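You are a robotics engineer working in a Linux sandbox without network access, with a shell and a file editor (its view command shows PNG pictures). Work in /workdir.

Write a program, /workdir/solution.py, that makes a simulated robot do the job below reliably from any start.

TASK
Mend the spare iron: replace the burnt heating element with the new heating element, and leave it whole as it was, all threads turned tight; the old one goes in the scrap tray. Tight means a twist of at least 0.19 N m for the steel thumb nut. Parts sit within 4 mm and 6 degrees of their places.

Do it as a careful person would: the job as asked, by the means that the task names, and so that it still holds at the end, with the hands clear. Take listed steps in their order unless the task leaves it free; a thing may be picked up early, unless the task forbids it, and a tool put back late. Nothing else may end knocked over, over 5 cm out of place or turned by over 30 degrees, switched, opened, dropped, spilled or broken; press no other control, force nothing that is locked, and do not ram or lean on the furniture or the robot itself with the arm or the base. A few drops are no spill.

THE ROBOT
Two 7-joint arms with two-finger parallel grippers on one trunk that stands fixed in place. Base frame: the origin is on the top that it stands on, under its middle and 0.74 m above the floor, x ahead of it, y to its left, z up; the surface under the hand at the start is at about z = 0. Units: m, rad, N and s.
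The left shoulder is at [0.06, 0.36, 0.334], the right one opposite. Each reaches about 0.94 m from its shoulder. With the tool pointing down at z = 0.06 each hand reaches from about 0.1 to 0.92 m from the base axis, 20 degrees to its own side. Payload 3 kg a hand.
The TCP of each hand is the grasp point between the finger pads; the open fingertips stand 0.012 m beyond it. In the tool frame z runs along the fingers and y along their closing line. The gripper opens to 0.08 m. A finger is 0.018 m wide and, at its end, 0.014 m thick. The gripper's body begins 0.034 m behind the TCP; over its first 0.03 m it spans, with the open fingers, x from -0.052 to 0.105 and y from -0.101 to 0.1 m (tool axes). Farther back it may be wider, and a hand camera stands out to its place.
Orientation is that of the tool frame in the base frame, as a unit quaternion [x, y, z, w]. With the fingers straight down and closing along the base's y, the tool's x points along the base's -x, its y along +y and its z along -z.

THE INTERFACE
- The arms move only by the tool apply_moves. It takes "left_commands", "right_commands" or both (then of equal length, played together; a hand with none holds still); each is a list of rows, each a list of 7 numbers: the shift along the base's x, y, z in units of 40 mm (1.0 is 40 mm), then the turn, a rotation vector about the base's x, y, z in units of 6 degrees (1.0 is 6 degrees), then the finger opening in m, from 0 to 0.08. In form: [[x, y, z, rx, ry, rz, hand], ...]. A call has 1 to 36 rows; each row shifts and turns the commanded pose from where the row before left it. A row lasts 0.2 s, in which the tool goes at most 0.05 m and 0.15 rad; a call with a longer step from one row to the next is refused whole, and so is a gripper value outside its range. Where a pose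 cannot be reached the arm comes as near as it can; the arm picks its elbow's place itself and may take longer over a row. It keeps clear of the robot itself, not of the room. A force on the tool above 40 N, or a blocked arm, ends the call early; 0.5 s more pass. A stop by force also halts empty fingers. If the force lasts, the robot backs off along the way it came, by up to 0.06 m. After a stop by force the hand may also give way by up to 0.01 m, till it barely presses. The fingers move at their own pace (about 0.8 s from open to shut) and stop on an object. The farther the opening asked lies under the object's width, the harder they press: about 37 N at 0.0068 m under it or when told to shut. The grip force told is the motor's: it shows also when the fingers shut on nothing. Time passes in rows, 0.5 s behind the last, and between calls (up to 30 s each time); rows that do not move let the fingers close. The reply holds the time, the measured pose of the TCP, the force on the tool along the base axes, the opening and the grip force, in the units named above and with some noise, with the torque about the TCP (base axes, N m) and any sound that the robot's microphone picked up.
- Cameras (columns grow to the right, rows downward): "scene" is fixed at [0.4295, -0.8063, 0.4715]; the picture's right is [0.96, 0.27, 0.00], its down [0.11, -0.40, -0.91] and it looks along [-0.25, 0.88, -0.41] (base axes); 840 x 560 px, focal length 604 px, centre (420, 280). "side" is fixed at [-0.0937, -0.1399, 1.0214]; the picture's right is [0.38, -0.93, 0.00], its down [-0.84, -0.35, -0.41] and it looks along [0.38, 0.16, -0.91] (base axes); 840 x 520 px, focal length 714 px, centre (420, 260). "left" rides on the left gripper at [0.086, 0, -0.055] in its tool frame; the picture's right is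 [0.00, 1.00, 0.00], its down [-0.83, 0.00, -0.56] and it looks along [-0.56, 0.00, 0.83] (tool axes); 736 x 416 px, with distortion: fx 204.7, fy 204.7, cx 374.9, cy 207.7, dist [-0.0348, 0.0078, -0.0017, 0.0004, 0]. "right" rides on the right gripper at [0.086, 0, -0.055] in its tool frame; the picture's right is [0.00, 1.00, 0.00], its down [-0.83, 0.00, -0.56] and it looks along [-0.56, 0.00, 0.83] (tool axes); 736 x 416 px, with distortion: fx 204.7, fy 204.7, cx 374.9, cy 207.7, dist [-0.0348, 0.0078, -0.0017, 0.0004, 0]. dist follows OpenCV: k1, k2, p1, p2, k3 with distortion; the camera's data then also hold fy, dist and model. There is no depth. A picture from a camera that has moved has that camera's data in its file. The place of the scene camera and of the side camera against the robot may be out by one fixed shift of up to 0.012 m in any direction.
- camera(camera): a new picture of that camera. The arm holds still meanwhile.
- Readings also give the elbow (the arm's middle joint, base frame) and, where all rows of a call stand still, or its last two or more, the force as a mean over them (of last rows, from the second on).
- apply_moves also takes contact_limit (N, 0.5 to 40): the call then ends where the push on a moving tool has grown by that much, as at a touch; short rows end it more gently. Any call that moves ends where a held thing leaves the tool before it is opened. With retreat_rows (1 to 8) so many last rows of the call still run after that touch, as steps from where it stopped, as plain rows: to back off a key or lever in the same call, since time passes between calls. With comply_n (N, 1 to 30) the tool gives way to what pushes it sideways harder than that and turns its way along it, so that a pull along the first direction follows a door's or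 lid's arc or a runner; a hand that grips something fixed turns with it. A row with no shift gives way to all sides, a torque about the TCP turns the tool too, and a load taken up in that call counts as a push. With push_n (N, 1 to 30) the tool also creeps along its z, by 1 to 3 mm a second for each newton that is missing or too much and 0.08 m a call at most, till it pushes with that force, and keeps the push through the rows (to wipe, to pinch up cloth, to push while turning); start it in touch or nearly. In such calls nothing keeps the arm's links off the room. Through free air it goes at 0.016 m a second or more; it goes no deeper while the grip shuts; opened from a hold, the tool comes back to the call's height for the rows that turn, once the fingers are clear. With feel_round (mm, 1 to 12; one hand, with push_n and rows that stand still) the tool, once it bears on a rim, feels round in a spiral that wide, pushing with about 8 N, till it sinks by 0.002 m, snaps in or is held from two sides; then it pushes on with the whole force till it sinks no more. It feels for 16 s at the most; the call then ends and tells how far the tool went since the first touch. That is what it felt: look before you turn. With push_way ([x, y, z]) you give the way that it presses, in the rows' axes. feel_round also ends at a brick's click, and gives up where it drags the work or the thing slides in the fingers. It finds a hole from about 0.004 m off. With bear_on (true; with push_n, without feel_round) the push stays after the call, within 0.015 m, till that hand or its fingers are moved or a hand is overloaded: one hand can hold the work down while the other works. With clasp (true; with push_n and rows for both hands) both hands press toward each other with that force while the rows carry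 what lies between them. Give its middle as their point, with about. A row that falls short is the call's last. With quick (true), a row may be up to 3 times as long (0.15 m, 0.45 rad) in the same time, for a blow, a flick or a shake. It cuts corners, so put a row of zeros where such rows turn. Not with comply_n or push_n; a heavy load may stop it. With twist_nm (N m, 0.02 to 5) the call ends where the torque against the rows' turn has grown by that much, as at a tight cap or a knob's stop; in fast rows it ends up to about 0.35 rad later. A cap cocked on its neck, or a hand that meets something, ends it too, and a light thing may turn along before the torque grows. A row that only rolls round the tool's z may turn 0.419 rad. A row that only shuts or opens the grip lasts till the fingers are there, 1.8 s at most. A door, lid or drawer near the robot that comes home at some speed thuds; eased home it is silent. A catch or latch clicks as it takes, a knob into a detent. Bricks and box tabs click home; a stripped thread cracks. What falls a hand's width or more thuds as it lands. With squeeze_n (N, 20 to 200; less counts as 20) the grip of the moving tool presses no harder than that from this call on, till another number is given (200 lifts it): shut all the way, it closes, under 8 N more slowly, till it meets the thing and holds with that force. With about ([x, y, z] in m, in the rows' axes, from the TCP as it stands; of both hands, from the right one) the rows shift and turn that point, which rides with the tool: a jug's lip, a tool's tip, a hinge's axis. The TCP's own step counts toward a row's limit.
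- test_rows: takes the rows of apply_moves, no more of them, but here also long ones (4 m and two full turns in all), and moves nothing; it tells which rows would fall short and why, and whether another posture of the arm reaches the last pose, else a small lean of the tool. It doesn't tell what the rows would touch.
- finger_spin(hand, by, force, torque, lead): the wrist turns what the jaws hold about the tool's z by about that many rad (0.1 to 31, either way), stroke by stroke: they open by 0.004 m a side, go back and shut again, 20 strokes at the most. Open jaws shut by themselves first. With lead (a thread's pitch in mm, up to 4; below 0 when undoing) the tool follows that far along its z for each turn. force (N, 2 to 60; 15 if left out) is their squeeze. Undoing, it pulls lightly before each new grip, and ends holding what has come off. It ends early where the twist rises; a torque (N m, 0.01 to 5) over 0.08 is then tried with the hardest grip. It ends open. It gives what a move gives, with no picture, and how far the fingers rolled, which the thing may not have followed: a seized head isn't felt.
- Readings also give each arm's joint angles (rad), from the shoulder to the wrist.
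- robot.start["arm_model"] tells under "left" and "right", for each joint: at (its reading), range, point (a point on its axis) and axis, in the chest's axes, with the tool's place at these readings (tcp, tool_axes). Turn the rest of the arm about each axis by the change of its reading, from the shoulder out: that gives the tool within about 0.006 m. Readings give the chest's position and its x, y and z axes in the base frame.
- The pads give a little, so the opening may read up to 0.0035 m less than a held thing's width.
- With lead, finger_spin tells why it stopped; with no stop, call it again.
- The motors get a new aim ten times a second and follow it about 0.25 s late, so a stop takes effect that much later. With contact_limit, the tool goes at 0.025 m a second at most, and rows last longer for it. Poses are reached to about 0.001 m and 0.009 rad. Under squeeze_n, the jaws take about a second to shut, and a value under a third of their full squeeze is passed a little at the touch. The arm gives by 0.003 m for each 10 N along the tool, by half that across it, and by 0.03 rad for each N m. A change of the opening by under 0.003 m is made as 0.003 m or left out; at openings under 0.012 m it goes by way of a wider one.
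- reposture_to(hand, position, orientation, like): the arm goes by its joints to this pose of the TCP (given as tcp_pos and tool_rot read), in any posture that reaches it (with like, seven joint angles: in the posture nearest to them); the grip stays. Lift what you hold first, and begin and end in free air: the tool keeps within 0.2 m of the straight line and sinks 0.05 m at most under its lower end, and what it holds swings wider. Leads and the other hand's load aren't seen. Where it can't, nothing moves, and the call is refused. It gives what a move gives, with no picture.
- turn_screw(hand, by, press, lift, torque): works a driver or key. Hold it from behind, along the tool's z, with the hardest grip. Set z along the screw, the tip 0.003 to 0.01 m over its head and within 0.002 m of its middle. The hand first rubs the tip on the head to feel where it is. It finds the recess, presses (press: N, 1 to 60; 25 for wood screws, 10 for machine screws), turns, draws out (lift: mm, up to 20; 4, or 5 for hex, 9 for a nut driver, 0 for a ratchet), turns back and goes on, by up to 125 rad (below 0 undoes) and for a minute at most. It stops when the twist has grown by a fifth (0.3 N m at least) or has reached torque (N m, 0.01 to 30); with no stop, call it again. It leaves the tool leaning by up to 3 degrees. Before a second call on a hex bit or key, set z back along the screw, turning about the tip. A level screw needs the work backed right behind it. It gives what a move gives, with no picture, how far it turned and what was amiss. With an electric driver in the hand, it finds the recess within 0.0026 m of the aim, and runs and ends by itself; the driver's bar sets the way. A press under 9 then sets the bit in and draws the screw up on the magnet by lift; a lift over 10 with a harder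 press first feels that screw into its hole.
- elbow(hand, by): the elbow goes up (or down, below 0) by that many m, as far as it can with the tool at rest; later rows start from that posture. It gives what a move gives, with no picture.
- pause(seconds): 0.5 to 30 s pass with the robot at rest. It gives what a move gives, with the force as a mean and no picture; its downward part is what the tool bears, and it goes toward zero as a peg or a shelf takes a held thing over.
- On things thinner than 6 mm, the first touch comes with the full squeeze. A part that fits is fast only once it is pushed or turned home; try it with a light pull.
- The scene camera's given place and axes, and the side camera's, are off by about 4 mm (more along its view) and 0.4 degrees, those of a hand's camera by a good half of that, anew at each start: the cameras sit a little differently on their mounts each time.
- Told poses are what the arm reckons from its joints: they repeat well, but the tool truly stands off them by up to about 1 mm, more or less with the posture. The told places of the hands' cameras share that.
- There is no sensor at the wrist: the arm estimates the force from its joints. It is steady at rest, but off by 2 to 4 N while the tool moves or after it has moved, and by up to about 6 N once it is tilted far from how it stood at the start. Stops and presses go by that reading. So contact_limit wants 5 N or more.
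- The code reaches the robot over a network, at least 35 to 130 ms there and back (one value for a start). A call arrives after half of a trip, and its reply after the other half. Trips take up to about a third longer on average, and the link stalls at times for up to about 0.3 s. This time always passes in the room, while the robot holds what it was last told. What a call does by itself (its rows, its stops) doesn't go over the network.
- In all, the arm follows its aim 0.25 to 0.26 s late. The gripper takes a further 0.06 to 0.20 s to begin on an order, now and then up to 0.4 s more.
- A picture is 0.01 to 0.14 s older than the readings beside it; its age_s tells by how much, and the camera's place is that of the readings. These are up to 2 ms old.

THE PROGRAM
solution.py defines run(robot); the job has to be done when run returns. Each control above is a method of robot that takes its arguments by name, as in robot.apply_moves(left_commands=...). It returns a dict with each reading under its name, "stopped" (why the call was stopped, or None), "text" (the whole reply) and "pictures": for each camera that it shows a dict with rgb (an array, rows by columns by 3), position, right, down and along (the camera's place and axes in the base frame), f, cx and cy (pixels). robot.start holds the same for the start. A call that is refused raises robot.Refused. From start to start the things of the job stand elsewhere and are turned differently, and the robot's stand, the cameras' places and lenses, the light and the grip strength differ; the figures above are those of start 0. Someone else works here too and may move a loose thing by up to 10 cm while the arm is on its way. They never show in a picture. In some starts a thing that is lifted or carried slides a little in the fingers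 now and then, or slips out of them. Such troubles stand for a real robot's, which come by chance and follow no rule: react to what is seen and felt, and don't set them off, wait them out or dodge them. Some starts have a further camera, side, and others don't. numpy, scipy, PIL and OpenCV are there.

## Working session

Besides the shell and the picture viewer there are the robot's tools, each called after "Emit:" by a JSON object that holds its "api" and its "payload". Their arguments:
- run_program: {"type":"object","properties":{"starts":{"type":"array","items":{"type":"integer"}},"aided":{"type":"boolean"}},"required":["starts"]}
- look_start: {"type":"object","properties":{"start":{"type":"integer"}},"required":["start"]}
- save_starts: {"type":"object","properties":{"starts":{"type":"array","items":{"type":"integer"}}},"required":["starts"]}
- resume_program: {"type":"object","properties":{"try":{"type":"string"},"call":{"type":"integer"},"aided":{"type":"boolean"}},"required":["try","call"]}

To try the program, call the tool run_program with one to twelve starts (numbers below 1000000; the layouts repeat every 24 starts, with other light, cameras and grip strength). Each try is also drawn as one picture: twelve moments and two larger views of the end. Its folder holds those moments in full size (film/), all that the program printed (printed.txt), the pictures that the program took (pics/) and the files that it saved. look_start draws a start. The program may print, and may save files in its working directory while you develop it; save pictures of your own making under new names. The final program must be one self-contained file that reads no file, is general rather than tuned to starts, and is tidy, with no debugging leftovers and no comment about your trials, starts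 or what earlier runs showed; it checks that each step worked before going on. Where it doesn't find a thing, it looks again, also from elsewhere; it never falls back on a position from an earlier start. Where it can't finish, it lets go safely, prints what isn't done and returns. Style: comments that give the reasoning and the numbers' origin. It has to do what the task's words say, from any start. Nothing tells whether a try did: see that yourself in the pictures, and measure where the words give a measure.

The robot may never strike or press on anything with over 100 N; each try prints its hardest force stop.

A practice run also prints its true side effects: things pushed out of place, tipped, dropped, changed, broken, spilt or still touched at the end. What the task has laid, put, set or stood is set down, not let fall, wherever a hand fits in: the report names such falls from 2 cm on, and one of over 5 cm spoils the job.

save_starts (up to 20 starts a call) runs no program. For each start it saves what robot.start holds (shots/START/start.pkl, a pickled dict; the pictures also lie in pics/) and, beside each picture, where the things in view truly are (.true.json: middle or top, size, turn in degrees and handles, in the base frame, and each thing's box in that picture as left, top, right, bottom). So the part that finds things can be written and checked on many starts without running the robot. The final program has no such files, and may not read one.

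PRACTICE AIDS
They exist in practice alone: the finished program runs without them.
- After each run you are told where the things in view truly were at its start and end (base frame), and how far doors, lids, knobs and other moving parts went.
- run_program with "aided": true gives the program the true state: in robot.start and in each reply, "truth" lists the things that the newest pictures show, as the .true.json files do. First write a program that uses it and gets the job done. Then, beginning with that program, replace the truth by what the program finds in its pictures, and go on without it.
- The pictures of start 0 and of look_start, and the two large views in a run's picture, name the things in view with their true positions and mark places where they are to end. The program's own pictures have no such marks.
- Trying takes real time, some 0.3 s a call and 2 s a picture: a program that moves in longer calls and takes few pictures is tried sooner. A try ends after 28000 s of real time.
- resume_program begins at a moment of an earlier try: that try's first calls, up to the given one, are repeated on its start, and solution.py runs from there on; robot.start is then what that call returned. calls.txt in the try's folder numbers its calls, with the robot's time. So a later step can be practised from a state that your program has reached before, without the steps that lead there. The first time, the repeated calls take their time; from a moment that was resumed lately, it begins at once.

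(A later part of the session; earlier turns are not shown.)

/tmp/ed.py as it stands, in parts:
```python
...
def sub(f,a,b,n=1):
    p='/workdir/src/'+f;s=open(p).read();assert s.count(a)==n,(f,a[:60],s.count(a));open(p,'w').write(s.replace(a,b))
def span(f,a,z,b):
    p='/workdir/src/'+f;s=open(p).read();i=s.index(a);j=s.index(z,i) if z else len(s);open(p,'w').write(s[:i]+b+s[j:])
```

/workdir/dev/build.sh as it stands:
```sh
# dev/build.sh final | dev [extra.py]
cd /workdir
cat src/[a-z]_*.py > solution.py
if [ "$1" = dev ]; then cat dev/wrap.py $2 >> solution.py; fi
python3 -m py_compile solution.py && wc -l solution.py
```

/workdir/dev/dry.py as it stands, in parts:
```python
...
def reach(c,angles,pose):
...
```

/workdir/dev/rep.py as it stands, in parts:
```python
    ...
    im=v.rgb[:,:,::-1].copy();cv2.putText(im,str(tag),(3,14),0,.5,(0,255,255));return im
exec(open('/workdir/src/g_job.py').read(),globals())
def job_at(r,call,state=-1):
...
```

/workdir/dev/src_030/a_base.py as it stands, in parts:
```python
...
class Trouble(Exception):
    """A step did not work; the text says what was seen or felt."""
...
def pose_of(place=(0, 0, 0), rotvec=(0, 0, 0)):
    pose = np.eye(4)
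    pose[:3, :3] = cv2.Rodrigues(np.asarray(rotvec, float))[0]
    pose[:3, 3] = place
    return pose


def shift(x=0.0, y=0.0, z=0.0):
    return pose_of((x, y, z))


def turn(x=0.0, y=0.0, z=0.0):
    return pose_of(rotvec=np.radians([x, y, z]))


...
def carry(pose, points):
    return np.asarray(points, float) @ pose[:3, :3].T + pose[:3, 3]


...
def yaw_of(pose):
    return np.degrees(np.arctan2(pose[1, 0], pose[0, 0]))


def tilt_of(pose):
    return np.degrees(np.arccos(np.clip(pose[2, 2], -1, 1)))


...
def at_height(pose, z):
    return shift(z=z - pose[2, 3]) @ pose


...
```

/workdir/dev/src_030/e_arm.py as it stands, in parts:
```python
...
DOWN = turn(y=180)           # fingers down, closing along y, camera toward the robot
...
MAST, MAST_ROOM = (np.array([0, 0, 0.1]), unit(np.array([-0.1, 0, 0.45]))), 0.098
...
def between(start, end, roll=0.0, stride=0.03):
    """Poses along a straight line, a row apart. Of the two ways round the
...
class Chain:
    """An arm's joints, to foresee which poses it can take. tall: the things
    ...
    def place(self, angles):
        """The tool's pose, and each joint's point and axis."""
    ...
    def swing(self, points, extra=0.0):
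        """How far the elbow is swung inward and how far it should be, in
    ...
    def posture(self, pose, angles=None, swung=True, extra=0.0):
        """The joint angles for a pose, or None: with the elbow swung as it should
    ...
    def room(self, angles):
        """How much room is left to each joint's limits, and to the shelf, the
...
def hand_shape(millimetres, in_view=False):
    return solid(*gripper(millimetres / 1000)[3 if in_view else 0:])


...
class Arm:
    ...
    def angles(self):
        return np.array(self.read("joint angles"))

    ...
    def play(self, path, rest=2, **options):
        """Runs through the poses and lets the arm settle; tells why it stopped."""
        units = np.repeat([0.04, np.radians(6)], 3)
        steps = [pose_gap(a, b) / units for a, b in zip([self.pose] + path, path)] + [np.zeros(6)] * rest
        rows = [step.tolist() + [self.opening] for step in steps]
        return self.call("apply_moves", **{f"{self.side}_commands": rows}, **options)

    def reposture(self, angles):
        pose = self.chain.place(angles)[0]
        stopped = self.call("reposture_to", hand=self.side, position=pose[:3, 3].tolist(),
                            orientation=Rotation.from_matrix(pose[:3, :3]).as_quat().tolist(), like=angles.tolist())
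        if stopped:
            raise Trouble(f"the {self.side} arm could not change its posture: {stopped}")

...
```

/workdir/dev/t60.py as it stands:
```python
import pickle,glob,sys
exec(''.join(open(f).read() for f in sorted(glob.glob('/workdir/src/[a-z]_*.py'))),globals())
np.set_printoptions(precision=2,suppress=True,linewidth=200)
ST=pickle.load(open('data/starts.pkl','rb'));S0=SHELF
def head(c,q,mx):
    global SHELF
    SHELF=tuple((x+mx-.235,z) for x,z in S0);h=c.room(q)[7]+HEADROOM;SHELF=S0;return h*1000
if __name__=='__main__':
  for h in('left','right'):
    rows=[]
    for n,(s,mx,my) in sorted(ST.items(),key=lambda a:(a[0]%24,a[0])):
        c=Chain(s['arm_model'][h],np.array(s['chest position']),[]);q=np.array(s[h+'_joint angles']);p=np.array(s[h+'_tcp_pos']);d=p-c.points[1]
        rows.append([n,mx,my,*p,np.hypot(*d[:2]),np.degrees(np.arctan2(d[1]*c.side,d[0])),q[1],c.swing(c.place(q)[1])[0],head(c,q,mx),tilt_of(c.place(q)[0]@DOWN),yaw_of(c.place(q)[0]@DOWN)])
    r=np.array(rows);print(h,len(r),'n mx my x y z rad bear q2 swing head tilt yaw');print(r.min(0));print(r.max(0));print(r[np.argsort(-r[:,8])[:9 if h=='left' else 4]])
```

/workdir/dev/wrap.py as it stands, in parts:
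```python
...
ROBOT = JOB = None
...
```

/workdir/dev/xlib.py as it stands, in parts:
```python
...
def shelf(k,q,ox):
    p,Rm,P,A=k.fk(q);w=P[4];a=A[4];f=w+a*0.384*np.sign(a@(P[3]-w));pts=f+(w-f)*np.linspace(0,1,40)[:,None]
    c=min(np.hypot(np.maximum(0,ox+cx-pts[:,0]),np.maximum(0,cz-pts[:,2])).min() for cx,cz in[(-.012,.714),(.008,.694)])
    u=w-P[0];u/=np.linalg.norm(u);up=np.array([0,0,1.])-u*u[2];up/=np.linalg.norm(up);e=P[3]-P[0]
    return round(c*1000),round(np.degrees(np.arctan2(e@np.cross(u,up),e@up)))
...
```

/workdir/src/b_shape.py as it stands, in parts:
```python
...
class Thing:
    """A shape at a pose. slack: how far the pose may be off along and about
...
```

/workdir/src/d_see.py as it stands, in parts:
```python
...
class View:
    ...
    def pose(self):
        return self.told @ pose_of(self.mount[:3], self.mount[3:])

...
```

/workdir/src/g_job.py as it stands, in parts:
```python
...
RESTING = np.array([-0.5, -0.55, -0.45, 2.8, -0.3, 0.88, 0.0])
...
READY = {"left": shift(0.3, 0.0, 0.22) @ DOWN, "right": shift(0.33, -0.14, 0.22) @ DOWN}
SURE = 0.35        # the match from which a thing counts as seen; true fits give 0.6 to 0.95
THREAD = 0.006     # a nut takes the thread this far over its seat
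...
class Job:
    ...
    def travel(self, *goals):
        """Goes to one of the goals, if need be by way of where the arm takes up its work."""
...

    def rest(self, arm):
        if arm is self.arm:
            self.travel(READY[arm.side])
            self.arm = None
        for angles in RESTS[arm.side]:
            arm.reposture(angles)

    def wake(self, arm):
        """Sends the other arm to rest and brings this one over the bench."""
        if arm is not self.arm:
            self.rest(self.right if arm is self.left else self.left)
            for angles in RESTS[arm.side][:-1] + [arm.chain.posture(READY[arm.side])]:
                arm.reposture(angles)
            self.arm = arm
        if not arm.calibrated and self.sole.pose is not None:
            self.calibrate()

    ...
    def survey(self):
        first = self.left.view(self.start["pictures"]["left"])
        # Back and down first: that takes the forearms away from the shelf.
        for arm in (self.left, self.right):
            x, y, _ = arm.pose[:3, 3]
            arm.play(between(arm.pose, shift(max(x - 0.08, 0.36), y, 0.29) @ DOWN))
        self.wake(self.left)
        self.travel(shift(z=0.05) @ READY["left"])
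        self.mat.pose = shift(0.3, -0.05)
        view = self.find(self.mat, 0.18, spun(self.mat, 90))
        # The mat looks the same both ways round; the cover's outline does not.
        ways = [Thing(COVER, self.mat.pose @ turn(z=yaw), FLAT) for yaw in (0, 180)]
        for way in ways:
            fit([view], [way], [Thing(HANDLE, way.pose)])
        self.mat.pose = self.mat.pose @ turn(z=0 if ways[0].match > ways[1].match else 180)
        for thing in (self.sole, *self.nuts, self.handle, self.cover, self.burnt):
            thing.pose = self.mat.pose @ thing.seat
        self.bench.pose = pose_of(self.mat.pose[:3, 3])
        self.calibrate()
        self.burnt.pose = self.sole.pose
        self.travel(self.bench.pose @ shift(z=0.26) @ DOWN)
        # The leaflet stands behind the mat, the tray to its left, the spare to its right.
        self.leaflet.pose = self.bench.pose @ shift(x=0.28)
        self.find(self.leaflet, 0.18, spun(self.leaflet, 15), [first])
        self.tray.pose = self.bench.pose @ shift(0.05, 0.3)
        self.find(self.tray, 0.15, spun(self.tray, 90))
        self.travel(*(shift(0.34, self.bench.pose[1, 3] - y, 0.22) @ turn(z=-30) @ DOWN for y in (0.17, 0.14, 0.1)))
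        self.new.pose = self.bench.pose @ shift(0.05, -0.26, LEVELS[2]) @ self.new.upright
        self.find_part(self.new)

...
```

```bash
cd /workdir/dev; cat > t61.py <<'E'
from t60 import *
import t60
from dry import reach
def cases(h,N=150):
    for n,(s,mx,my) in ST.items(): yield n,Chain(s['arm_model'][h],np.array(s['chest position']),[]),np.array(s[h+'_joint angles']),mx
    rng=np.random.default_rng(1);L=list(ST.items());k=0
    while k<N:
        n,(s,mx,my)=L[rng.integers(len(L))];c=Chain(s['arm_model'][h],np.array(s['chest position']),[]);q=np.array(s[h+'_joint angles'])
        P=pose_of(rng.uniform(-1,1,3)*[.07,.05,.04])@c.place(q)[0];P[2,3]=P[2,3].clip(.3,.41);P[0,3]=min(P[0,3],mx+.37);q=reach(c,q,P)
        if q is not None and head(c,q,mx)>45: k+=1;yield -n,c,q,mx
def line(a,b):return [a+k*(b-a) for k in np.linspace(0,1,25)]
def report(name,h,f):
    R=[]
    for n,c,q,mx in cases(h):
        qs=f(c,q);hs=np.array([head(c,a,mx) for a in qs]);P=np.array([c.place(a)[0][:3,3] for a in qs])
        dips=hs[hs<np.maximum.accumulate(hs)-1.5];W=np.array([c.place(a)[1][4] for a in qs])
        low=min(Thing(hand_shape(80),c.place(a)[0]).bottom+(mx+.22-c.place(a)[0][0,3]).clip(0)*1.6 for a in qs)
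        R.append([n,dips.min() if len(dips) else 200,low*1000,min(c.room(a)[8]+MAST_ROOM for a in qs)*1000,min(c.room(a)[9] for a in qs)*1000])
    R=np.array(R);print(name,h,'worst dips',R[np.argsort(R[:,1])[:6],:2].round().astype(int).tolist(),'under65',(R[:,1]<65).sum(),'low/mast/shoulder',R[:,2:].min(0).round())
def old(c,q,goal):
    P=c.place(q)[0];x,y,_=P[:3,3];qs=[q]
    for p in between(P,shift(max(x-.08,.36),y,.29)@DOWN,stride=.008): qs.append(reach(c,qs[-1],p))
    return qs+line(qs[-1],goal)
def across(c,q,b):
    x,y,_=c.place(q)[0][:3,3]-c.points[1];a=q.copy();a[0]+=max(np.arctan2(y,x)-np.radians(b),0)
    return line(q,a)+line(a,c.posture(READY['left']))
if __name__=='__main__':
    report('old','left',lambda c,q:old(c,q,c.posture(READY['left'])))
    report('old','right',lambda c,q:old(c,q,RESTING))
    report('direct','right',lambda c,q:line(q,RESTING))
    for b in(-55,-62,-68):report(f'across {b}','left',lambda c,q:across(c,q,b))
E
OMP_NUM_THREADS=1 python3 t61.py
```

```text
old left worst dips [[-2551, 23], [-2479, 23], [-2551, 23], [-103, 24], [-103, 24], [-2479, 25]] under65 11 low/mast/shoulder [266. 218. 184.]
old right worst dips [[-2455, 121], [-28, 125], [28, 127], [-109, 127], [109, 127], [-9, 129]] under65 0 low/mast/shoulder [279. 242. 371.]
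direct right worst dips [[-28, 105], [-28, 118], [23, 200], [3, 200], [8, 200], [5, 200]] under65 0 low/mast/shoulder [272. 242. 404.]
across -55 left worst dips [[-2479, 16], [-2551, 17], [2479, 20], [-2551, 20], [-2479, 23], [2551, 24]] under65 11 low/mast/shoulder [286. 218. 172.]
across -62 left worst dips [[-2479, 23], [-2551, 24], [-2551, 27], [2479, 28], [-2479, 31], [-2479, 31]] under65 11 low/mast/shoulder [286. 196. 121.]
across -68 left worst dips [[-2479, 32], [-2551, 34], [-2551, 35], [2479, 38], [-2479, 40], [-2551, 41]] under65 11 low/mast/shoulder [286. 177.  72.]
```

```bash
cd /workdir/dev; cat > t62.py <<'E'
from t61 import *
n,c,q,mx=next(cases('left'));print(c.posture(READY['left']))
for b in ([1.0,-.5,0,2.55,0,1.13,1.0],[1.3,-.5,-.25,2.55,-.1,1.13,1.05],[1.6,-.5,-.5,2.55,-.25,1.1,1.1],[1.3,-.45,0,2.55,0,1.15,1.3]):
    b=np.array(b);P=c.place(b)[0];print(b,P[:3,3],round(tilt_of(P@DOWN)),round(yaw_of(P@DOWN)),round(c.swing(c.place(b)[1])[0]))
    report('  via','left',lambda c,q:line(q,b)+line(b,c.posture(READY['left'])))
def two(c,q,bear,r):
    x,y,_=c.place(q)[0][:3,3]-c.points[1];a=q.copy();a[0]+=max(np.arctan2(y,x)-np.radians(bear),0)
    qs=line(q,a)
    for p in between(c.place(a)[0],shift(*r)@DOWN,stride=.015): qs.append(reach(c,qs[-1],p))
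    return qs+line(qs[-1],c.posture(READY['left']))
for bear in(-50,-56):report(f'two {bear}','left',lambda c,q:two(c,q,bear,(.3,0,.29)))
E
OMP_NUM_THREADS=1 python3 t62.py
```

```text
[-0.22 -0.46  1.23  2.55  0.59  0.85  0.55]
[ 1.   -0.5   0.    2.55  0.    1.13  1.  ] [0.26 0.04 0.34] 2 0 0
  via left worst dips [[-103, 17], [103, 19], [2479, 21], [-2551, 21], [-103, 22], [-2479, 22]] under65 17 low/mast/shoulder [286. 218. 187.]
[ 1.3  -0.5  -0.25  2.55 -0.1   1.13  1.05] [0.25 0.03 0.33] 3 -4 -8
  via left worst dips [[-103, 18], [103, 21], [2479, 23], [-2479, 24], [-103, 24], [2551, 24]] under65 15 low/mast/shoulder [286. 218. 187.]
[ 1.6  -0.5  -0.5   2.55 -0.25  1.1   1.1 ] [0.25 0.02 0.31] 3 -10 -16
  via left worst dips [[-103, 20], [103, 23], [2479, 25], [-2479, 26], [2551, 27], [-103, 27]] under65 15 low/mast/shoulder [286. 218. 187.]
[ 1.3  -0.45  0.    2.55  0.    1.15  1.3 ] [ 0.16 -0.    0.32] 6 0 0
  via left worst dips [[-103, 21], [103, 25], [2479, 26], [-2479, 27], [2551, 28], [-2479, 28]] under65 15 low/mast/shoulder [285. 218. 157.]
two -50 left worst dips [[2479, 22], [-2551, 24], [-2479, 24], [-2479, 24], [2551, 26], [-2479, 26]] under65 11 low/mast/shoulder [286. 218. 187.]
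two -56 left worst dips [[2479, 26], [-2479, 27], [-2551, 28], [-2479, 28], [-2479, 30], [2551, 30]] under65 11 low/mast/shoulder [286. 218. 171.]
```

```bash
cd /workdir/dev; cat > t63.py <<'E'
from t61 import *
np.set_printoptions(precision=3)
for n,c,q,mx in cases('left',0):
    if n in(2479,):
        x,y,_=c.place(q)[0][:3,3]-c.points[1];a=q.copy();a[0]+=max(np.arctan2(y,x)-np.radians(-60),0)
        qs=line(q,a)[::8]
        for p in between(c.place(a)[0],shift(.3,0,.29)@DOWN,stride=.04): qs.append(reach(c,qs[-1],p))
        for a in qs:
            P,p,ax=c.place(a);print(a[:4],P[:3,3],'elbow',p[3],'rear',p[4]+.31*ax[4],'wrist',p[4],round(head(c,a,mx)),round(c.swing(p)[0]))
E
OMP_NUM_THREADS=1 python3 t63.py
```

```text
[0.117 0.48  0.791 1.508] [ 0.552 -0.093  0.352] elbow [0.249 0.279 0.588] rear [0.326 0.22  0.642] wrist [ 0.501 -0.022  0.559] 52 -21
[0.218 0.48  0.791 1.508] [ 0.504 -0.14   0.352] elbow [0.24  0.26  0.588] rear [0.31  0.194 0.642] wrist [ 0.46  -0.064  0.559] 52 -21
[0.319 0.48  0.791 1.508] [ 0.451 -0.183  0.352] elbow [0.229 0.242 0.588] rear [0.292 0.17  0.642] wrist [ 0.415 -0.102  0.559] 52 -21
[0.42  0.48  0.791 1.508] [ 0.394 -0.219  0.352] elbow [0.216 0.226 0.588] rear [0.272 0.147 0.642] wrist [ 0.367 -0.136  0.559] 52 -21
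[0.328 0.358 0.823 1.692] [ 0.381 -0.188  0.343] elbow [0.195 0.25  0.61 ] rear [0.25  0.167 0.659] wrist [ 0.35  -0.105  0.55 ] 35 -16
[0.245 0.232 0.851 1.856] [ 0.367 -0.157  0.334] elbow [0.167 0.269 0.629] rear [0.221 0.183 0.671] wrist [ 0.333 -0.076  0.541] 31 -11
[0.178 0.1   0.871 2.004] [ 0.354 -0.125  0.326] elbow [0.132 0.283 0.643] rear [0.186 0.194 0.68 ] wrist [ 0.313 -0.047  0.533] 50 -5
[ 0.137 -0.04   0.873  2.14 ] [ 0.34  -0.094  0.317] elbow [0.091 0.292 0.652] rear [0.147 0.202 0.684] wrist [ 0.292 -0.02   0.524] 76 2
[ 0.132 -0.174  0.851  2.265] [ 0.327 -0.063  0.308] elbow [0.051 0.299 0.655] rear [0.108 0.208 0.683] wrist [0.272 0.006 0.515] 105 8
[ 0.155 -0.296  0.811  2.382] [ 0.313 -0.031  0.299] elbow [0.013 0.307 0.653] rear [0.072 0.216 0.678] wrist [0.252 0.032 0.506] 130 13
[ 0.192 -0.406  0.765  2.494] [0.3  0.   0.29] elbow [-0.02   0.317  0.648] rear [0.041 0.227 0.671] wrist [0.234 0.058 0.497] 153 18
```

```bash
cd /workdir/dev; cat > t62.py <<'E'
from t61 import *
def via(c,q,bear,extra,z=.29,most=90):
    p=c.place(q)[0][:3,3]-c.points[1];d=np.clip(bear-np.degrees(np.arctan2(p[1],p[0])),-most,0)
    a=c.posture(at_height(pose_of(c.points[1]+carry(turn(z=d),p))@DOWN,z),q,extra=extra)
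    return line(q,a)+line(a,c.posture(READY['left']))
if __name__=='__main__':
  for bear,extra,most in((-56,0,90),(-50,0,90),(-50,15,90),(-45,10,90),(0,0,0),(0,15,0)):report(f'via {bear} {extra} {most}','left',lambda c,q:via(c,q,bear,extra,most=most))
E
OMP_NUM_THREADS=1 python3 t62.py
```

```text
via -56 0 90 left worst dips [[-2551, 29], [-2479, 30], [-2551, 31], [-103, 38], [-2551, 41], [103, 43]] under65 13 low/mast/shoulder [190. 177. 158.]
via -50 0 90 left worst dips [[-2551, 24], [-2479, 26], [-2551, 27], [-103, 32], [-2551, 34], [103, 37]] under65 16 low/mast/shoulder [184. 183. 178.]
via -50 15 90 left worst dips [[-2551, 27], [-2479, 28], [-2551, 29], [-2477, 33], [-103, 34], [-2551, 36]] under65 26 low/mast/shoulder [128. 131. 172.]
via -45 10 90 left worst dips [[-2551, 24], [-2479, 24], [-2551, 25], [-103, 31], [-2551, 33], [103, 35]] under65 27 low/mast/shoulder [143. 148. 175.]
via 0 0 0 left worst dips [[-2551, 21], [-2479, 21], [-2551, 22], [-103, 25], [-103, 28], [103, 29]] under65 27 low/mast/shoulder [162. 161. 178.]
via 0 15 0 left worst dips [[-2477, 19], [-2551, 23], [-2479, 24], [-2551, 25], [6, 26], [-103, 29]] under65 48 low/mast/shoulder [123. 115. 172.]
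```

```bash
cd /workdir/dev; sed -i 's/for n,c,q,mx in cases(h):/for n,c,q,mx in CASES(h):/; s/^def line(a,b)/CASES=functools.lru_cache(None)(lambda h:[x for k,x in enumerate(cases(h,900)) if k<130 or x[2][1]>-.05])\ndef line(a,b)/' t61.py; cat > t62.py <<'E'
from t61 import *
def rows(c,qs,goal):
    for p in between(c.place(qs[-1])[0],goal,stride=.012): qs.append(reach(c,qs[-1],p))
def duck(c,q,thr,dy,to,end):
    qs=[q];x,y,_=c.place(q)[0][:3,3]
    if q[1]>thr:
        rows(c,qs,shift(x,y+dy,.29)@DOWN);P,p,_=c.place(qs[-1]);s,w,_=c.swing(p)
        for e in np.arange(to,s+3,-10)[::-1]: qs+=line(qs[-1],c.posture(P,qs[-1],extra=e-w))[::6]
    rows(c,qs,end(x,y))
    return qs+line(qs[-1],c.posture(READY['left']))
if __name__=='__main__':
  print(len(CASES('left')))
  for thr,dy,to,nm,end in((9,0,0,'.36',lambda x,y:shift(.36,y,.29)@DOWN),(.15,0,20,'.36',lambda x,y:shift(.36,y,.29)@DOWN),(.15,-.03,20,'.36',lambda x,y:shift(.36,y,.29)@DOWN),(.15,-.03,10,'.36',lambda x,y:shift(.36,y,.29)@DOWN)):
    report(f'{thr} {dy} {to} {nm}','left',lambda c,q:duck(c,q,thr,dy,to,end))
E
OMP_NUM_THREADS=1 python3 t62.py
```

```text
292
9 0 0 .36 left worst dips [[-103, 22], [-2479, 23], [-2551, 23], [-103, 24], [-2479, 24], [2479, 26]] under65 47 low/mast/shoulder [280. 218. 179.]
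0.15 0 20 .36 left worst dips [[-2551, 46], [-2479, 47], [-2551, 49], [-103, 49], [-2479, 50], [-2479, 51]] under65 31 low/mast/shoulder [264. 218. 166.]
0.15 -0.03 20 .36 left worst dips [[-2551, 48], [-103, 50], [-2479, 52], [-103, 54], [-103, 55], [-2479, 56]] under65 22 low/mast/shoulder [265. 218. 166.]
0.15 -0.03 10 .36 left worst dips [[-2551, 37], [-103, 39], [-2479, 40], [-103, 42], [-103, 42], [103, 44]] under65 41 low/mast/shoulder [265. 218. 170.]
```

```bash
cd /workdir/dev; cat > t62.py <<'E'
from t61 import *
def rows(c,qs,goal):
    for p in between(c.place(qs[-1])[0],goal,stride=.012): qs.append(reach(c,qs[-1],p))
def duck(c,q,thr,r,to,z,end):
    qs=[q];x,y,_=c.place(q)[0][:3,3]
    if q[1]>thr:
        rows(c,qs,shift(x,min(y,.36-np.sqrt(r*r-(x-.06)**2)),z)@DOWN);P,p,_=c.place(qs[-1]);s,w,_=c.swing(p)
        for e in np.arange(to,s+3,-10)[::-1]: qs+=line(qs[-1],c.posture(P,qs[-1],extra=e-w))[::6]
    rows(c,qs,end(x,y))
    return qs+line(qs[-1],c.posture(READY['left']))
if __name__=='__main__':
  for thr,r,to,z in((.1,.7,30,.3),(.1,.7,40,.3),(.0,.68,35,.29),(.2,.68,35,.29)):
    report(f'{thr} {r} {to} {z}','left',lambda c,q:duck(c,q,thr,r,to,z,lambda x,y:shift(.36,y,.29)@DOWN))
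E
OMP_NUM_THREADS=1 python3 t62.py
```

```text
0.1 0.7 30 0.3 left worst dips [[-2551, 46], [-103, 48], [-2479, 49], [-6, 51], [-103, 52], [-2418, 54]] under65 16 low/mast/shoulder [280. 202. 159.]
0.1 0.7 40 0.3 left worst dips [[-6, 51], [-2418, 54], [-2418, 54], [-2429, 67], [-2479, 70], [-2479, 70]] under65 3 low/mast/shoulder [280. 142. 145.]
0.0 0.68 35 0.29 left worst dips [[-2527, 35], [-2407, 36], [-2414, 41], [-23, 43], [-14, 46], [-20, 46]] under65 27 low/mast/shoulder [268. 151. 138.]
0.2 0.68 35 0.29 left worst dips [[-2479, 63], [-103, 65], [-103, 65], [103, 66], [-103, 66], [-103, 66]] under65 2 low/mast/shoulder [271. 154. 150.]
```

```bash
cd /workdir/dev; cat > t64.py <<'E'
from t62 import *
def top(c,q,mx):
    p=carry(c.place(q)[0],(0,0,-.27));return min(np.hypot(max(x+mx-.235-p[0],0),max(z-p[2],0)) for x,z in S0)*1000
def rep2(name,f):
    R=[]
    for n,c,q,mx in CASES('left'):
        qs=f(c,q);P=np.array([c.place(a)[0][:3,3] for a in qs[-25:]]);dev=np.linalg.norm(P-np.array(line(P[0],P[-1])),axis=1).max()
        R.append([q[1]>.2,min(top(c,a,mx) for a in qs[-25:]),1000*P[:,2].max(),1000*P[:,2].min(),1000*dev,1000*(P[:,0].max()-mx),top(c,q,mx),*qs[-25][:3]])
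    R=np.array(R)
    for k in(0,1):print(name,k,'top zmax zmin dev xmax top0 q123',R[R[:,0]==k,1:].min(0).round(1),R[R[:,0]==k,1:].max(0).round(1))
if __name__=='__main__':
  for nm,end in(('.36',lambda x,y:shift(.36,y,.29)@DOWN),('ready',lambda x,y:shift(.3,0,.28)@DOWN)):
    f=lambda c,q:duck(c,q,.2,.69,38,.295,end);report(nm,'left',f);rep2(nm,f)
  rep2('old',lambda c,q:old(c,q,c.posture(READY['left'])))
E
OMP_NUM_THREADS=1 python3 t64.py
```

```text
.36 left worst dips [[-103, 69], [-103, 69], [-103, 69], [103, 69], [-103, 69], [-103, 69]] under65 0 low/mast/shoulder [274. 149. 147.]
.36 0 top zmax zmin dev xmax top0 q123 [105.3 289.9 220.    6.2  25.   14.   -0.1  -0.7  -0.5] [134.1 321.7 220.   60.9 125.3 125.    1.2  -0.1   1.1]
.36 1 top zmax zmin dev xmax top0 q123 [129.3 290.   65.1  68.7  25.   34.    2.1   0.3  -2.4] [134.1 309.5 220.  218.4 125.1 124.    2.8   0.9  -1.2]
ready left worst dips [[-103, 69], [-103, 69], [-103, 69], [103, 69], [-103, 69], [-103, 69]] under65 0 low/mast/shoulder [274. 138. 183.]
ready 0 top zmax zmin dev xmax top0 q123 [130.  279.9 220.    1.9 -35.   14.    0.   -0.5  -0.4] [150.3 307.8 220.   56.2  65.2 125.    1.4  -0.3   0.9]
ready 1 top zmax zmin dev xmax top0 q123 [144.  280.   76.5 186.6 -26.3  34.    2.8   0.8  -2. ] [150.3 280.   87.4 199.8  76.4 124.    2.9   0.8  -1.9]
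old 0 top zmax zmin dev xmax top0 q123 [ 99.4 290.  220.    7.7  25.1  14.   -0.1  -0.6  -0.7] [134.  327.  220.   85.4 225.4 125.    1.2  -0.    1.1]
old 1 top zmax zmin dev xmax top0 q123 [ 86.5 295.3 220.   45.8 172.3  34.   -0.   -0.   -0.7] [128.8 341.6 220.  109.4 290.  124.    1.2   0.6   0.9]
```

```bash
cd /workdir/dev; cat > t65.py <<'E'
from t64 import *
def duck2(c,q,V,r=.69,to=35,z=.3,thr=.2):
    if q[1]<thr:return old(c,q,c.posture(READY['left']))
    qs=[q];x,y,_=c.place(q)[0][:3,3]
    rows(c,qs,shift(x,min(y,.36-np.sqrt(r*r-(x-.06)**2)),z)@DOWN);P,p,_=c.place(qs[-1]);s,w,_=c.swing(p)
    for e in np.arange(to,s+3,-10)[::-1]: qs+=line(qs[-1],c.posture(P,qs[-1],extra=e-w))[::6]
    c.mid=qs[-1]
    return qs+line(qs[-1],V)+line(V,c.posture(READY['left']))
def rep3(name,f):
    R=[]
    for n,c,q,mx in CASES('left'):
        if q[1]<.2:continue
        qs=f(c,q);o=[]
        for leg in(qs[-50:-25],qs[-25:]):
            P=np.array([c.place(a)[0][:3,3] for a in leg]);dev=np.linalg.norm(P-np.array(line(P[0],P[-1])),axis=1).max()
            o+=[min(top(c,a,mx) for a in leg),1000*P[:,2].max(),1000*P[:,2].min(),1000*dev]
        R.append(o+list(c.mid[:4]*100))
    R=np.array(R);print(name,'2x(top zmax zmin dev) mid',R.min(0).round(),R.max(0).round())
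if __name__=='__main__':
  c=CASES('left')[0][1]
  for V in([1.6,0,-.6,2.05,0,1.09,1],[2,0,-1,2.05,0,1.09,1],[1.6,0,-.5,2.05,0,1.09,1.1]):
    V=np.array(V);print(c.place(V)[0][:3,3],tilt_of(c.place(V)[0]@DOWN),yaw_of(c.place(V)[0]@DOWN));f=lambda c,q:duck2(c,q,V);report(str(V),'left',f);rep3('',f)
E
OMP_NUM_THREADS=1 python3 t65.py
```

```text
[ 0.36 -0.1   0.34] 0.09313096078069905 -0.003904012431342908
[ 1.6   0.   -0.6   2.05  0.    1.09  1.  ] left worst dips [[-2479, 51], [-2551, 51], [-2479, 51], [-103, 51], [-2551, 52], [-103, 52]] under65 41 low/mast/shoulder [276. 202. 187.]
 2x(top zmax zmin dev) mid [  83.  339.  300.   13.   77.  352.  220.   81.  108.   69. -100.  117.] [ 85. 341. 300.  31.  77. 352. 220.  81. 157.  82. -83. 147.]
[ 0.36 -0.1   0.34] 0.09122262413439917 -0.0039053197831558544
[ 2.    0.   -1.    2.05  0.    1.09  1.  ] left worst dips [[-2479, 51], [-2551, 52], [-2479, 52], [-103, 53], [-2551, 53], [-103, 53]] under65 41 low/mast/shoulder [276. 201. 187.]
 2x(top zmax zmin dev) mid [  53.  347.  300.   26.   77.  355.  220.   91.  108.   69. -100.  117.] [ 77. 372. 300.  53.  77. 355. 220.  91. 157.  82. -83. 147.]
[ 0.31 -0.13  0.34] 0.09357118998085445 -0.003907315956527305
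[ 1.6   0.   -0.5   2.05  0.    1.09  1.1 ] left worst dips [[-2479, 59], [-2551, 59], [-2479, 59], [-103, 59], [-2551, 59], [-103, 59]] under65 25 low/mast/shoulder [276. 202. 177.]
 2x(top zmax zmin dev) mid [  85.  339.  300.   16.   77.  351.  220.   77.  108.   69. -100.  117.] [ 90. 339. 300.  43.  83. 351. 220.  77. 157.  82. -83. 147.]
```

```bash
cd /workdir/dev; cat > t66.py <<'E'
from t65 import *
c=CASES('left')[0][1]
for V,to in(([1.6,0,-.5,2.22,0,.92,1.1],35),([1.6,0,-.45,2.25,0,.89,1.15],40),([1.9,0,-.75,2.25,0,.89,1.15],40)):
    V=np.array(V);print(c.place(V)[0][:3,3],tilt_of(c.place(V)[0]@DOWN).round(),yaw_of(c.place(V)[0]@DOWN).round());f=lambda c,q:duck2(c,q,V,to=to,z=.295);report(str(V),'left',f);rep3('',f)
E
OMP_NUM_THREADS=1 python3 t66.py
```

```text
[ 0.3  -0.11  0.28] 0.0 -0.0
[ 1.6   0.   -0.5   2.22  0.    0.92  1.1 ] left worst dips [[-2551, 69], [-103, 69], [-103, 69], [-103, 69], [-103, 69], [-103, 69]] under65 0 low/mast/shoulder [258. 201. 161.]
 2x(top zmax zmin dev) mid [ 122.  295.  271.   23.  114.  315.  220.   74.  108.   69. -100.  118.] [129. 302. 277.  43. 121. 315. 220.  74. 157.  82. -83. 148.]
[ 0.27 -0.12  0.27] 0.0 -0.0
[ 1.6   0.   -0.45  2.25  0.    0.89  1.15] left worst dips [[-103, 69], [-103, 69], [-103, 69], [103, 69], [-103, 69], [-103, 69]] under65 0 low/mast/shoulder [242. 190. 143.]
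 2x(top zmax zmin dev) mid [ 127.  295.  255.   32.  120.  308.  220.   71.  113.   75. -109.  117.] [129. 297. 266.  50. 132. 308. 220.  71. 162.  86. -92. 147.]
[ 0.27 -0.12  0.27] 0.0 -0.0
[ 1.9   0.   -0.75  2.25  0.    0.89  1.15] left worst dips [[-103, 69], [-103, 69], [-103, 69], [103, 69], [-103, 69], [-103, 69]] under65 0 low/mast/shoulder [266. 190. 143.]
 2x(top zmax zmin dev) mid [ 111.  295.  266.   24.  115.  314.  220.   80.  113.   75. -109.  117.] [129. 313. 266.  48. 127. 314. 220.  80. 162.  86. -92. 147.]
```

```bash
cd /workdir/dev; cat > /tmp/e.py <<'E'
from ed import *
sub('g_job.py','''SURE = 0.35 ''','''# The left arm with its upper arm upright and its forearm pointing across, 0.08 m short of the shelf.
FOLDED = np.array([1.8, 0.0, -0.68, 2.22, 0.0, 0.92, 1.12])
SURE = 0.35 ''')
sub('g_job.py','''    def rest(self, arm):
''','''    def duck(self, arm):
        """Takes an arm back and down at the outset, when its forearm may all but touch the shelf."""
        x, y, _ = arm.pose[:3, 3]
        if arm is self.right or arm.angles[1] < 0.2:
            arm.play(between(arm.pose, shift(max(x - 0.08, 0.36), y, 0.29) @ DOWN))
            return
        # The left arm lies stretched out under the shelf, and would rise into it as it folded.
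        # So it stretches to 0.69 m, as low as the leaflet lets it, takes its elbow over to the
        # inner side in steps so small that the hand keeps its height, and folds from there.
        shoulder = arm.chain.points[1]
        y = min(y, shoulder[1] - np.sqrt(max(0.69 ** 2 - (x - shoulder[0]) ** 2, 0)))
        arm.play(between(arm.pose, shift(x, y, 0.295) @ DOWN))
        swing, wanted, _ = arm.chain.swing(arm.chain.place(arm.angles)[1])
        for angle in np.arange(38, swing + 3, -10)[::-1]:
            arm.reposture(arm.chain.posture(shift(x, y, 0.295) @ DOWN, arm.angles, extra=angle - wanted))
        arm.reposture(FOLDED)

    def rest(self, arm):
''')
sub('g_job.py','''            self.rest(self.right if arm is self.left else self.left)
''','''            if self.arm:
                self.rest(self.arm)
''')
span('g_job.py','''        # Back and down first: that''','''        self.wake(self.left)
        self.travel(shift(z=0.05)''','''        self.duck(self.right)
        self.rest(self.right)
        self.duck(self.left)
''')
E
PYTHONPATH=. python3 /tmp/e.py
cat > t66.py <<'E'
from t65 import *
f=lambda c,q:duck2(c,q,FOLDED,to=38,z=.295);report('final','left',f);rep3('',f)
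E
OMP_NUM_THREADS=1 python3 t66.py; OMP_NUM_THREADS=1 python3 dry.py 2479 2405 | cut -c1-200
cat > x6.py <<'E'

def _stop(j):
    raise Trouble('survey done')
def _lean():
    return [n for n, (_, _, c) in enumerate(ROBOT.log) if 'leant' in c['text'] or c['stopped']]
Job.mend = lambda j: (j.survey(), print('leant/stopped', _lean()))
E
sh build.sh dev dev/x6.py
```

```text
final left worst dips [[-103, 69], [-103, 69], [-103, 69], [103, 69], [-103, 69], [-103, 69]] under65 0 low/mast/shoulder [267. 194. 154.]
 2x(top zmax zmin dev) mid [ 112.  295.  276.   21.  111.  318.  220.   78.  111.   72. -105.  117.] [129. 312. 277.  44. 120. 318. 220.  79. 160.  84. -89. 148.]
1943 solution.pyTraceback (most recent call last):
  File "/workdir/dev/dry.py", line 92, in <module>
    for i in map(int,sys.argv[1:]): dry(i,verbose=len(sys.argv)==2)
                                    ~~~^^^^^^^^^^^^^^^^^^^^^^^^^^^^
  File "/workdir/dev/dry.py", line 83, in dry
    R,j=make(i);t=time.time()
        ~~~~^^^
  File "/workdir/dev/dry.py", line 63, in make
    tr={'mat':pose_of(np.array([*th['iron cover']['centre'][:2],0])-[0,.003,0]),'scrap tray':T(th['scrap tray']),'leaflet':T(th['spare iron leaflet']),
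                                                                                               ~~^^^^^^^^^^^^^^
KeyError: 'scrap tray'
```

Emit:
{"api": "run_program", "payload": {"starts": [103,2479,2405], "aided": true}}

```text
start 103: the program ran to its end; ended at 137 s after 65 calls; force stops 0; side effects: none; picture: runs/032_start103/film.png
truly, at the start (base frame, m): heating element middle [0.226, -0.447, 0.019], turned -175.0 degrees; iron cover middle [0.235, -0.147, 0.044], turned -90.0 degrees; iron handle middle [0.235, -0.141, 0.089], turned -90.0 degrees; steel thumb nut middle [0.235, -0.092, 0.134], turned -90.0 degrees; steel thumb nut middle [0.235, -0.19, 0.134], turned -90.0 degrees; scrap top [0.347, 0.156, 0.004], turned -91.0 degrees; spare iron leaflet middle [0.505, -0.214, 0.133], turned -87.0 degrees; olive t-shirt middle [0.373, -0.646, 0.049], its own corners (two of the hem, then the upper outer ends) [[0.39, -0.725, 0.006], [0.361, -0.63, 0.005], [0.481, -0.717, 0.017], [0.317, -0.71, 0.005]], the middle of its top edge [0.41, -0.563, 0.011], 11% lying open; spare part board middle [0.253, -0.412, 0.004], turned -83.0 degrees; tee tub middle [0.39, -0.645, 0.04], turned -90.0 degrees; pressing cloth middle [0.168, -0.663, 0.023], its own corners [[0.121, -0.741, 0.026], [0.22, -0.736, 0.01], [0.213, -0.589, 0.03], [0.079, -0.604, 0.029]], 31% lying open; cloth dish middle [0.17, -0.67, 0.013], turned -90.0 degrees
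truly, at the end (base frame, m): heating element middle [0.226, -0.447, 0.019], turned -175.0 degrees; iron cover middle [0.235, -0.147, 0.044], turned -90.0 degrees; iron handle middle [0.235, -0.141, 0.089], turned -90.0 degrees; steel thumb nut middle [0.235, -0.092, 0.134], turned -90.0 degrees; steel thumb nut middle [0.235, -0.19, 0.134], turned -90.0 degrees; scrap top [0.347, 0.156, 0.004], turned -91.0 degrees; olive t-shirt middle [0.373, -0.646, 0.049], its own corners (two of the hem, then the upper outer ends) [[0.39, -0.725, 0.006], [0.361, -0.63, 0.005], [0.481, -0.717, 0.017], [0.317, -0.71, 0.005]], the middle of its top edge [0.41, -0.563, 0.011], 11% lying open; tee tub middle [0.39, -0.645, 0.04], turned -90.0 degrees; spare part board middle [0.253, -0.412, 0.004], turned -83.0 degrees; spare iron leaflet middle [0.505, -0.214, 0.133], turned -87.0 degrees; pressing cloth middle [0.168, -0.663, 0.023], its own corners [[0.121, -0.741, 0.026], [0.22, -0.736, 0.01], [0.213, -0.589, 0.03], [0.079, -0.604, 0.029]], 31% lying open; cloth dish middle [0.17, -0.67, 0.013], turned -90.0 degrees; repair mat middle [0.235, -0.15, 0.008], turned -90.0 degrees; spare iron sole middle [0.235, -0.15, 0.074], turned -90.0 degrees
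leant/stopped []
[65 p20 137s] END cpu 51 real 169

start 2479: the program ran to its end; ended at 70 s after 38 calls; force stops 0; side effects: none; picture: runs/032_start2479/film.png
truly, at the start (base frame, m): heating element middle [0.226, -0.447, 0.019], turned -175.0 degrees; iron cover middle [0.235, -0.147, 0.044], turned -90.0 degrees; iron handle middle [0.235, -0.141, 0.089], turned -90.0 degrees; steel thumb nut middle [0.235, -0.092, 0.134], turned -90.0 degrees; steel thumb nut middle [0.235, -0.19, 0.134], turned -90.0 degrees; scrap top [0.347, 0.156, 0.004], turned -91.0 degrees; spare iron leaflet middle [0.505, -0.214, 0.133], turned -87.0 degrees; olive t-shirt middle [0.373, -0.646, 0.049], its own corners (two of the hem, then the upper outer ends) [[0.39, -0.725, 0.006], [0.361, -0.63, 0.005], [0.481, -0.717, 0.017], [0.317, -0.71, 0.005]], the middle of its top edge [0.41, -0.563, 0.011], 11% lying open; tee tub middle [0.39, -0.645, 0.04], turned -90.0 degrees; spare part board middle [0.253, -0.412, 0.004], turned -83.0 degrees
truly, at the end (base frame, m): heating element middle [0.226, -0.447, 0.019], turned -175.0 degrees; iron cover middle [0.235, -0.147, 0.044], turned -90.0 degrees; iron handle middle [0.235, -0.141, 0.089], turned -90.0 degrees; steel thumb nut middle [0.235, -0.092, 0.134], turned -90.0 degrees; steel thumb nut middle [0.235, -0.19, 0.134], turned -90.0 degrees; scrap top [0.347, 0.156, 0.004], turned -91.0 degrees; olive t-shirt middle [0.373, -0.646, 0.049], its own corners (two of the hem, then the upper outer ends) [[0.39, -0.725, 0.006], [0.361, -0.63, 0.005], [0.481, -0.717, 0.017], [0.317, -0.71, 0.005]], the middle of its top edge [0.41, -0.563, 0.011], 11% lying open; tee tub middle [0.39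, -0.645, 0.04], turned -90.0 degrees; spare part board middle [0.253, -0.412, 0.004], turned -83.0 degrees; spare iron leaflet middle [0.505, -0.214, 0.133], turned -87.0 degrees; pressing cloth middle [0.168, -0.663, 0.023], its own corners [[0.121, -0.741, 0.026], [0.22, -0.736, 0.01], [0.213, -0.589, 0.03], [0.079, -0.604, 0.029]], 31% lying open; cloth dish middle [0.17, -0.67, 0.013], turned -90.0 degrees; repair mat middle [0.235, -0.15, 0.008], turned -90.0 degrees; spare iron sole middle [0.235, -0.15, 0.074], turned -90.0 degrees
leant/stopped []
[38 p9 70s] END cpu 29 real 93

start 2405: the program ran to its end; ended at 70 s after 37 calls; force stops 0; side effects: none; picture: runs/032_start2405/film.png
truly, at the start (base frame, m): heating element middle [0.352, -0.384, 0.019], turned -88.0 degrees; iron cover middle [0.335, -0.097, 0.044], turned -90.0 degrees; iron handle middle [0.335, -0.091, 0.089], turned -90.0 degrees; steel thumb nut middle [0.335, -0.042, 0.134], turned -90.0 degrees; steel thumb nut middle [0.335, -0.14, 0.134], turned -90.0 degrees; scrap top [0.396, 0.179, 0.004], turned -84.0 degrees; spare iron leaflet middle [0.597, -0.071, 0.133], turned -89.0 degrees; spare part board middle [0.399, -0.357, 0.004], turned -79.0 degrees; scrap tray middle [0.396, 0.179, 0.015], turned -84.0 degrees; spare iron sole middle [0.335, -0.1, 0.074], turned -90.0 degrees; repair mat middle [0.335, -0.1, 0.008], turned -90.0 degrees; olive t-shirt middle [0.473, -0.596, 0.049], its own corners (two of the hem, then the upper outer ends) [[0.49, -0.675, 0.006], [0.461, -0.58, 0.005], [0.581, -0.667, 0.017], [0.417, -0.66, 0.005]], the middle of its top edge [0.51, -0.513, 0.011], 11% lying open; tee tub middle [0.49, -0.595, 0.04],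 turned -90.0 degrees
truly, at the end (base frame, m): heating element middle [0.352, -0.384, 0.019], turned -88.0 degrees; iron cover middle [0.335, -0.097, 0.044], turned -90.0 degrees; iron handle middle [0.335, -0.091, 0.089], turned -90.0 degrees; steel thumb nut middle [0.335, -0.042, 0.134], turned -90.0 degrees; steel thumb nut middle [0.335, -0.14, 0.134], turned -90.0 degrees; scrap top [0.396, 0.179, 0.004], turned -84.0 degrees; olive t-shirt middle [0.473, -0.596, 0.049], its own corners (two of the hem, then the upper outer ends) [[0.49, -0.675, 0.006], [0.461, -0.58, 0.005], [0.581, -0.667, 0.017], [0.417, -0.66, 0.005]], the middle of its top edge [0.51, -0.513, 0.011], 11% lying open; pressing cloth middle [0.268, -0.613, 0.023], its own corners [[0.221, -0.691, 0.026], [0.32, -0.686, 0.01], [0.313, -0.538, 0.03], [0.179, -0.554, 0.029]], 31% lying open; tee tub middle [0.49, -0.595, 0.04], turned -90.0 degrees; cloth dish middle [0.27, -0.62, 0.013], turned -90.0 degrees; spare part board middle [0.399, -0.357, 0.004], turned -79.0 degrees; spare iron sole middle [0.335, -0.1, 0.074], turned -90.0 degrees; repair mat middle [0.335, -0.1, 0.008], turned -90.0 degrees; spare iron leaflet middle [0.597, -0.071, 0.133], turned -89.0 degrees
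leant/stopped []
[37 p9 70s] END cpu 24 real 87
```

```bash
cd /workdir; grep -E 'search|found|calib' runs/032_start103/say.txt | cut -c1-170; echo; for d in runs/030_*; do echo "$d: $(grep -E '!!|leant' $d/say.txt | sed -E 's/.*(the (left|right) [a-z]+ leant[^|]*).*/\1/' | cut -c1-90 | head -8 | tr '\n' ';')"; done | grep -v 103
```

```text
[13 p1 21s]    search span 0.18 n 53 cpu 2.1 match 0.74 seen 668 at [233.0, -147.0, 4.0] yaw -0 tilt 0
[13 p1 21s] found mat at [232.8, -147.4, 4.3] yaw -0.1 tilt 0.0 ERR [-2.2, 2.6, -3.7] -0.1
[22 p4 37s] calibrated left [-0.8 -1.2  3.3] [-0.21 -0.09  0.03] mat 0.97 sole 0.91 rear nut 0.75 front nut 0.74 handle 0.64 cover 0.76 burnt element 0.00 new element 0.0
[27 p5 46s]    search span 0.18 n 15 cpu 1.6 match 0.43 seen 679 at [500.0, -215.0, 131.0] yaw 4 tilt 0
[30 p6 52s]    search span 0.18 n 15 cpu 1.5 match 0.35 seen 604 at [508.0, -323.0, 131.0] yaw 4 tilt 0
[32 p7 57s]    search span 0.18 n 15 cpu 1.9 match 0.36 seen 697 at [492.0, -101.0, 131.0] yaw 2 tilt 0
[36 p8 66s]    search span 0.18 n 15 cpu 1.2 match 0.38 seen 682 at [512.0, -216.0, 131.0] yaw 7 tilt 0
[41 p9 77s]    search span 0.18 n 15 cpu 1.7 match 0.36 seen 698 at [499.0, -214.0, 131.0] yaw 3 tilt 0
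[43 p10 82s]    search span 0.18 n 15 cpu 1.6 match 0.39 seen 686 at [501.0, -213.0, 131.0] yaw 4 tilt 0
[44 p11 82s]    search span 0.18 n 15 cpu 1.2 match 0.00 seen 0 at [783.0, -147.0, 131.0] yaw 0 tilt 0
[45 p12 82s]    search span 0.18 n 15 cpu 1.9 match 0.38 seen 691 at [527.0, 204.0, 131.0] yaw -8 tilt 0
[49 p13 96s]    search span 0.18 n 15 cpu 1.5 match 0.22 seen 758 at [652.0, 89.0, 131.0] yaw 0 tilt 0
[50 p14 96s]    search span 0.18 n 15 cpu 2.7 match 0.34 seen 742 at [500.0, 101.0, 131.0] yaw -2 tilt 0
[54 p15 104s]    search span 0.18 n 15 cpu 1.7 match 0.37 seen 698 at [500.0, 98.0, 131.0] yaw -2 tilt 0
[56 p16 110s]    search span 0.18 n 15 cpu 1.7 match 0.48 seen 238 at [385.0, 100.0, 131.0] yaw -1 tilt 0
[56 p16 110s] found leaflet at [385.4, 99.7, 131.0] yaw -1.3 tilt 0.0 ERR [-119.6, 313.7, -2.0] -4.3
[57 p17 110s]    search span 0.15 n 45 cpu 1.5 match 0.87 seen 120 at [348.0, 156.0, 15.0] yaw -2 tilt 0
[57 p17 110s] found scrap tray at [347.7, 156.4, 14.5] yaw -1.5 tilt 0.0 ERR [0.7, 0.4, -0.5] -0.5
[60 p18 119s]    search span 0.15 n 190 cpu 8.1 match 0.71 seen 909 at [225.0, -437.0, 29.0] yaw -84 tilt 4
[65 p20 137s] found part new element 0:0.74 52:0.00 90:0.00 180:0.00 at [226.8, -441.7, 20.0] yaw -86.0 tilt 0.0 ERR [0.8, 5.3, 1.0] -1.0

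runs/030_start100: 
runs/030_start101: 
runs/030_start102: 
runs/030_start104: 
runs/030_start105: 
runs/030_start106: [316 p70 1232s] !! track: Astray the cover is not where it was;
runs/030_start107: 
runs/030_start108: 
runs/030_start109: 
runs/030_start110: 
runs/030_start111: [234 p48 1013s] !! bring: Astray the cover is not in the fingers;[438 p98 1449s] !! track: Astray the front nut is not where it was;
```

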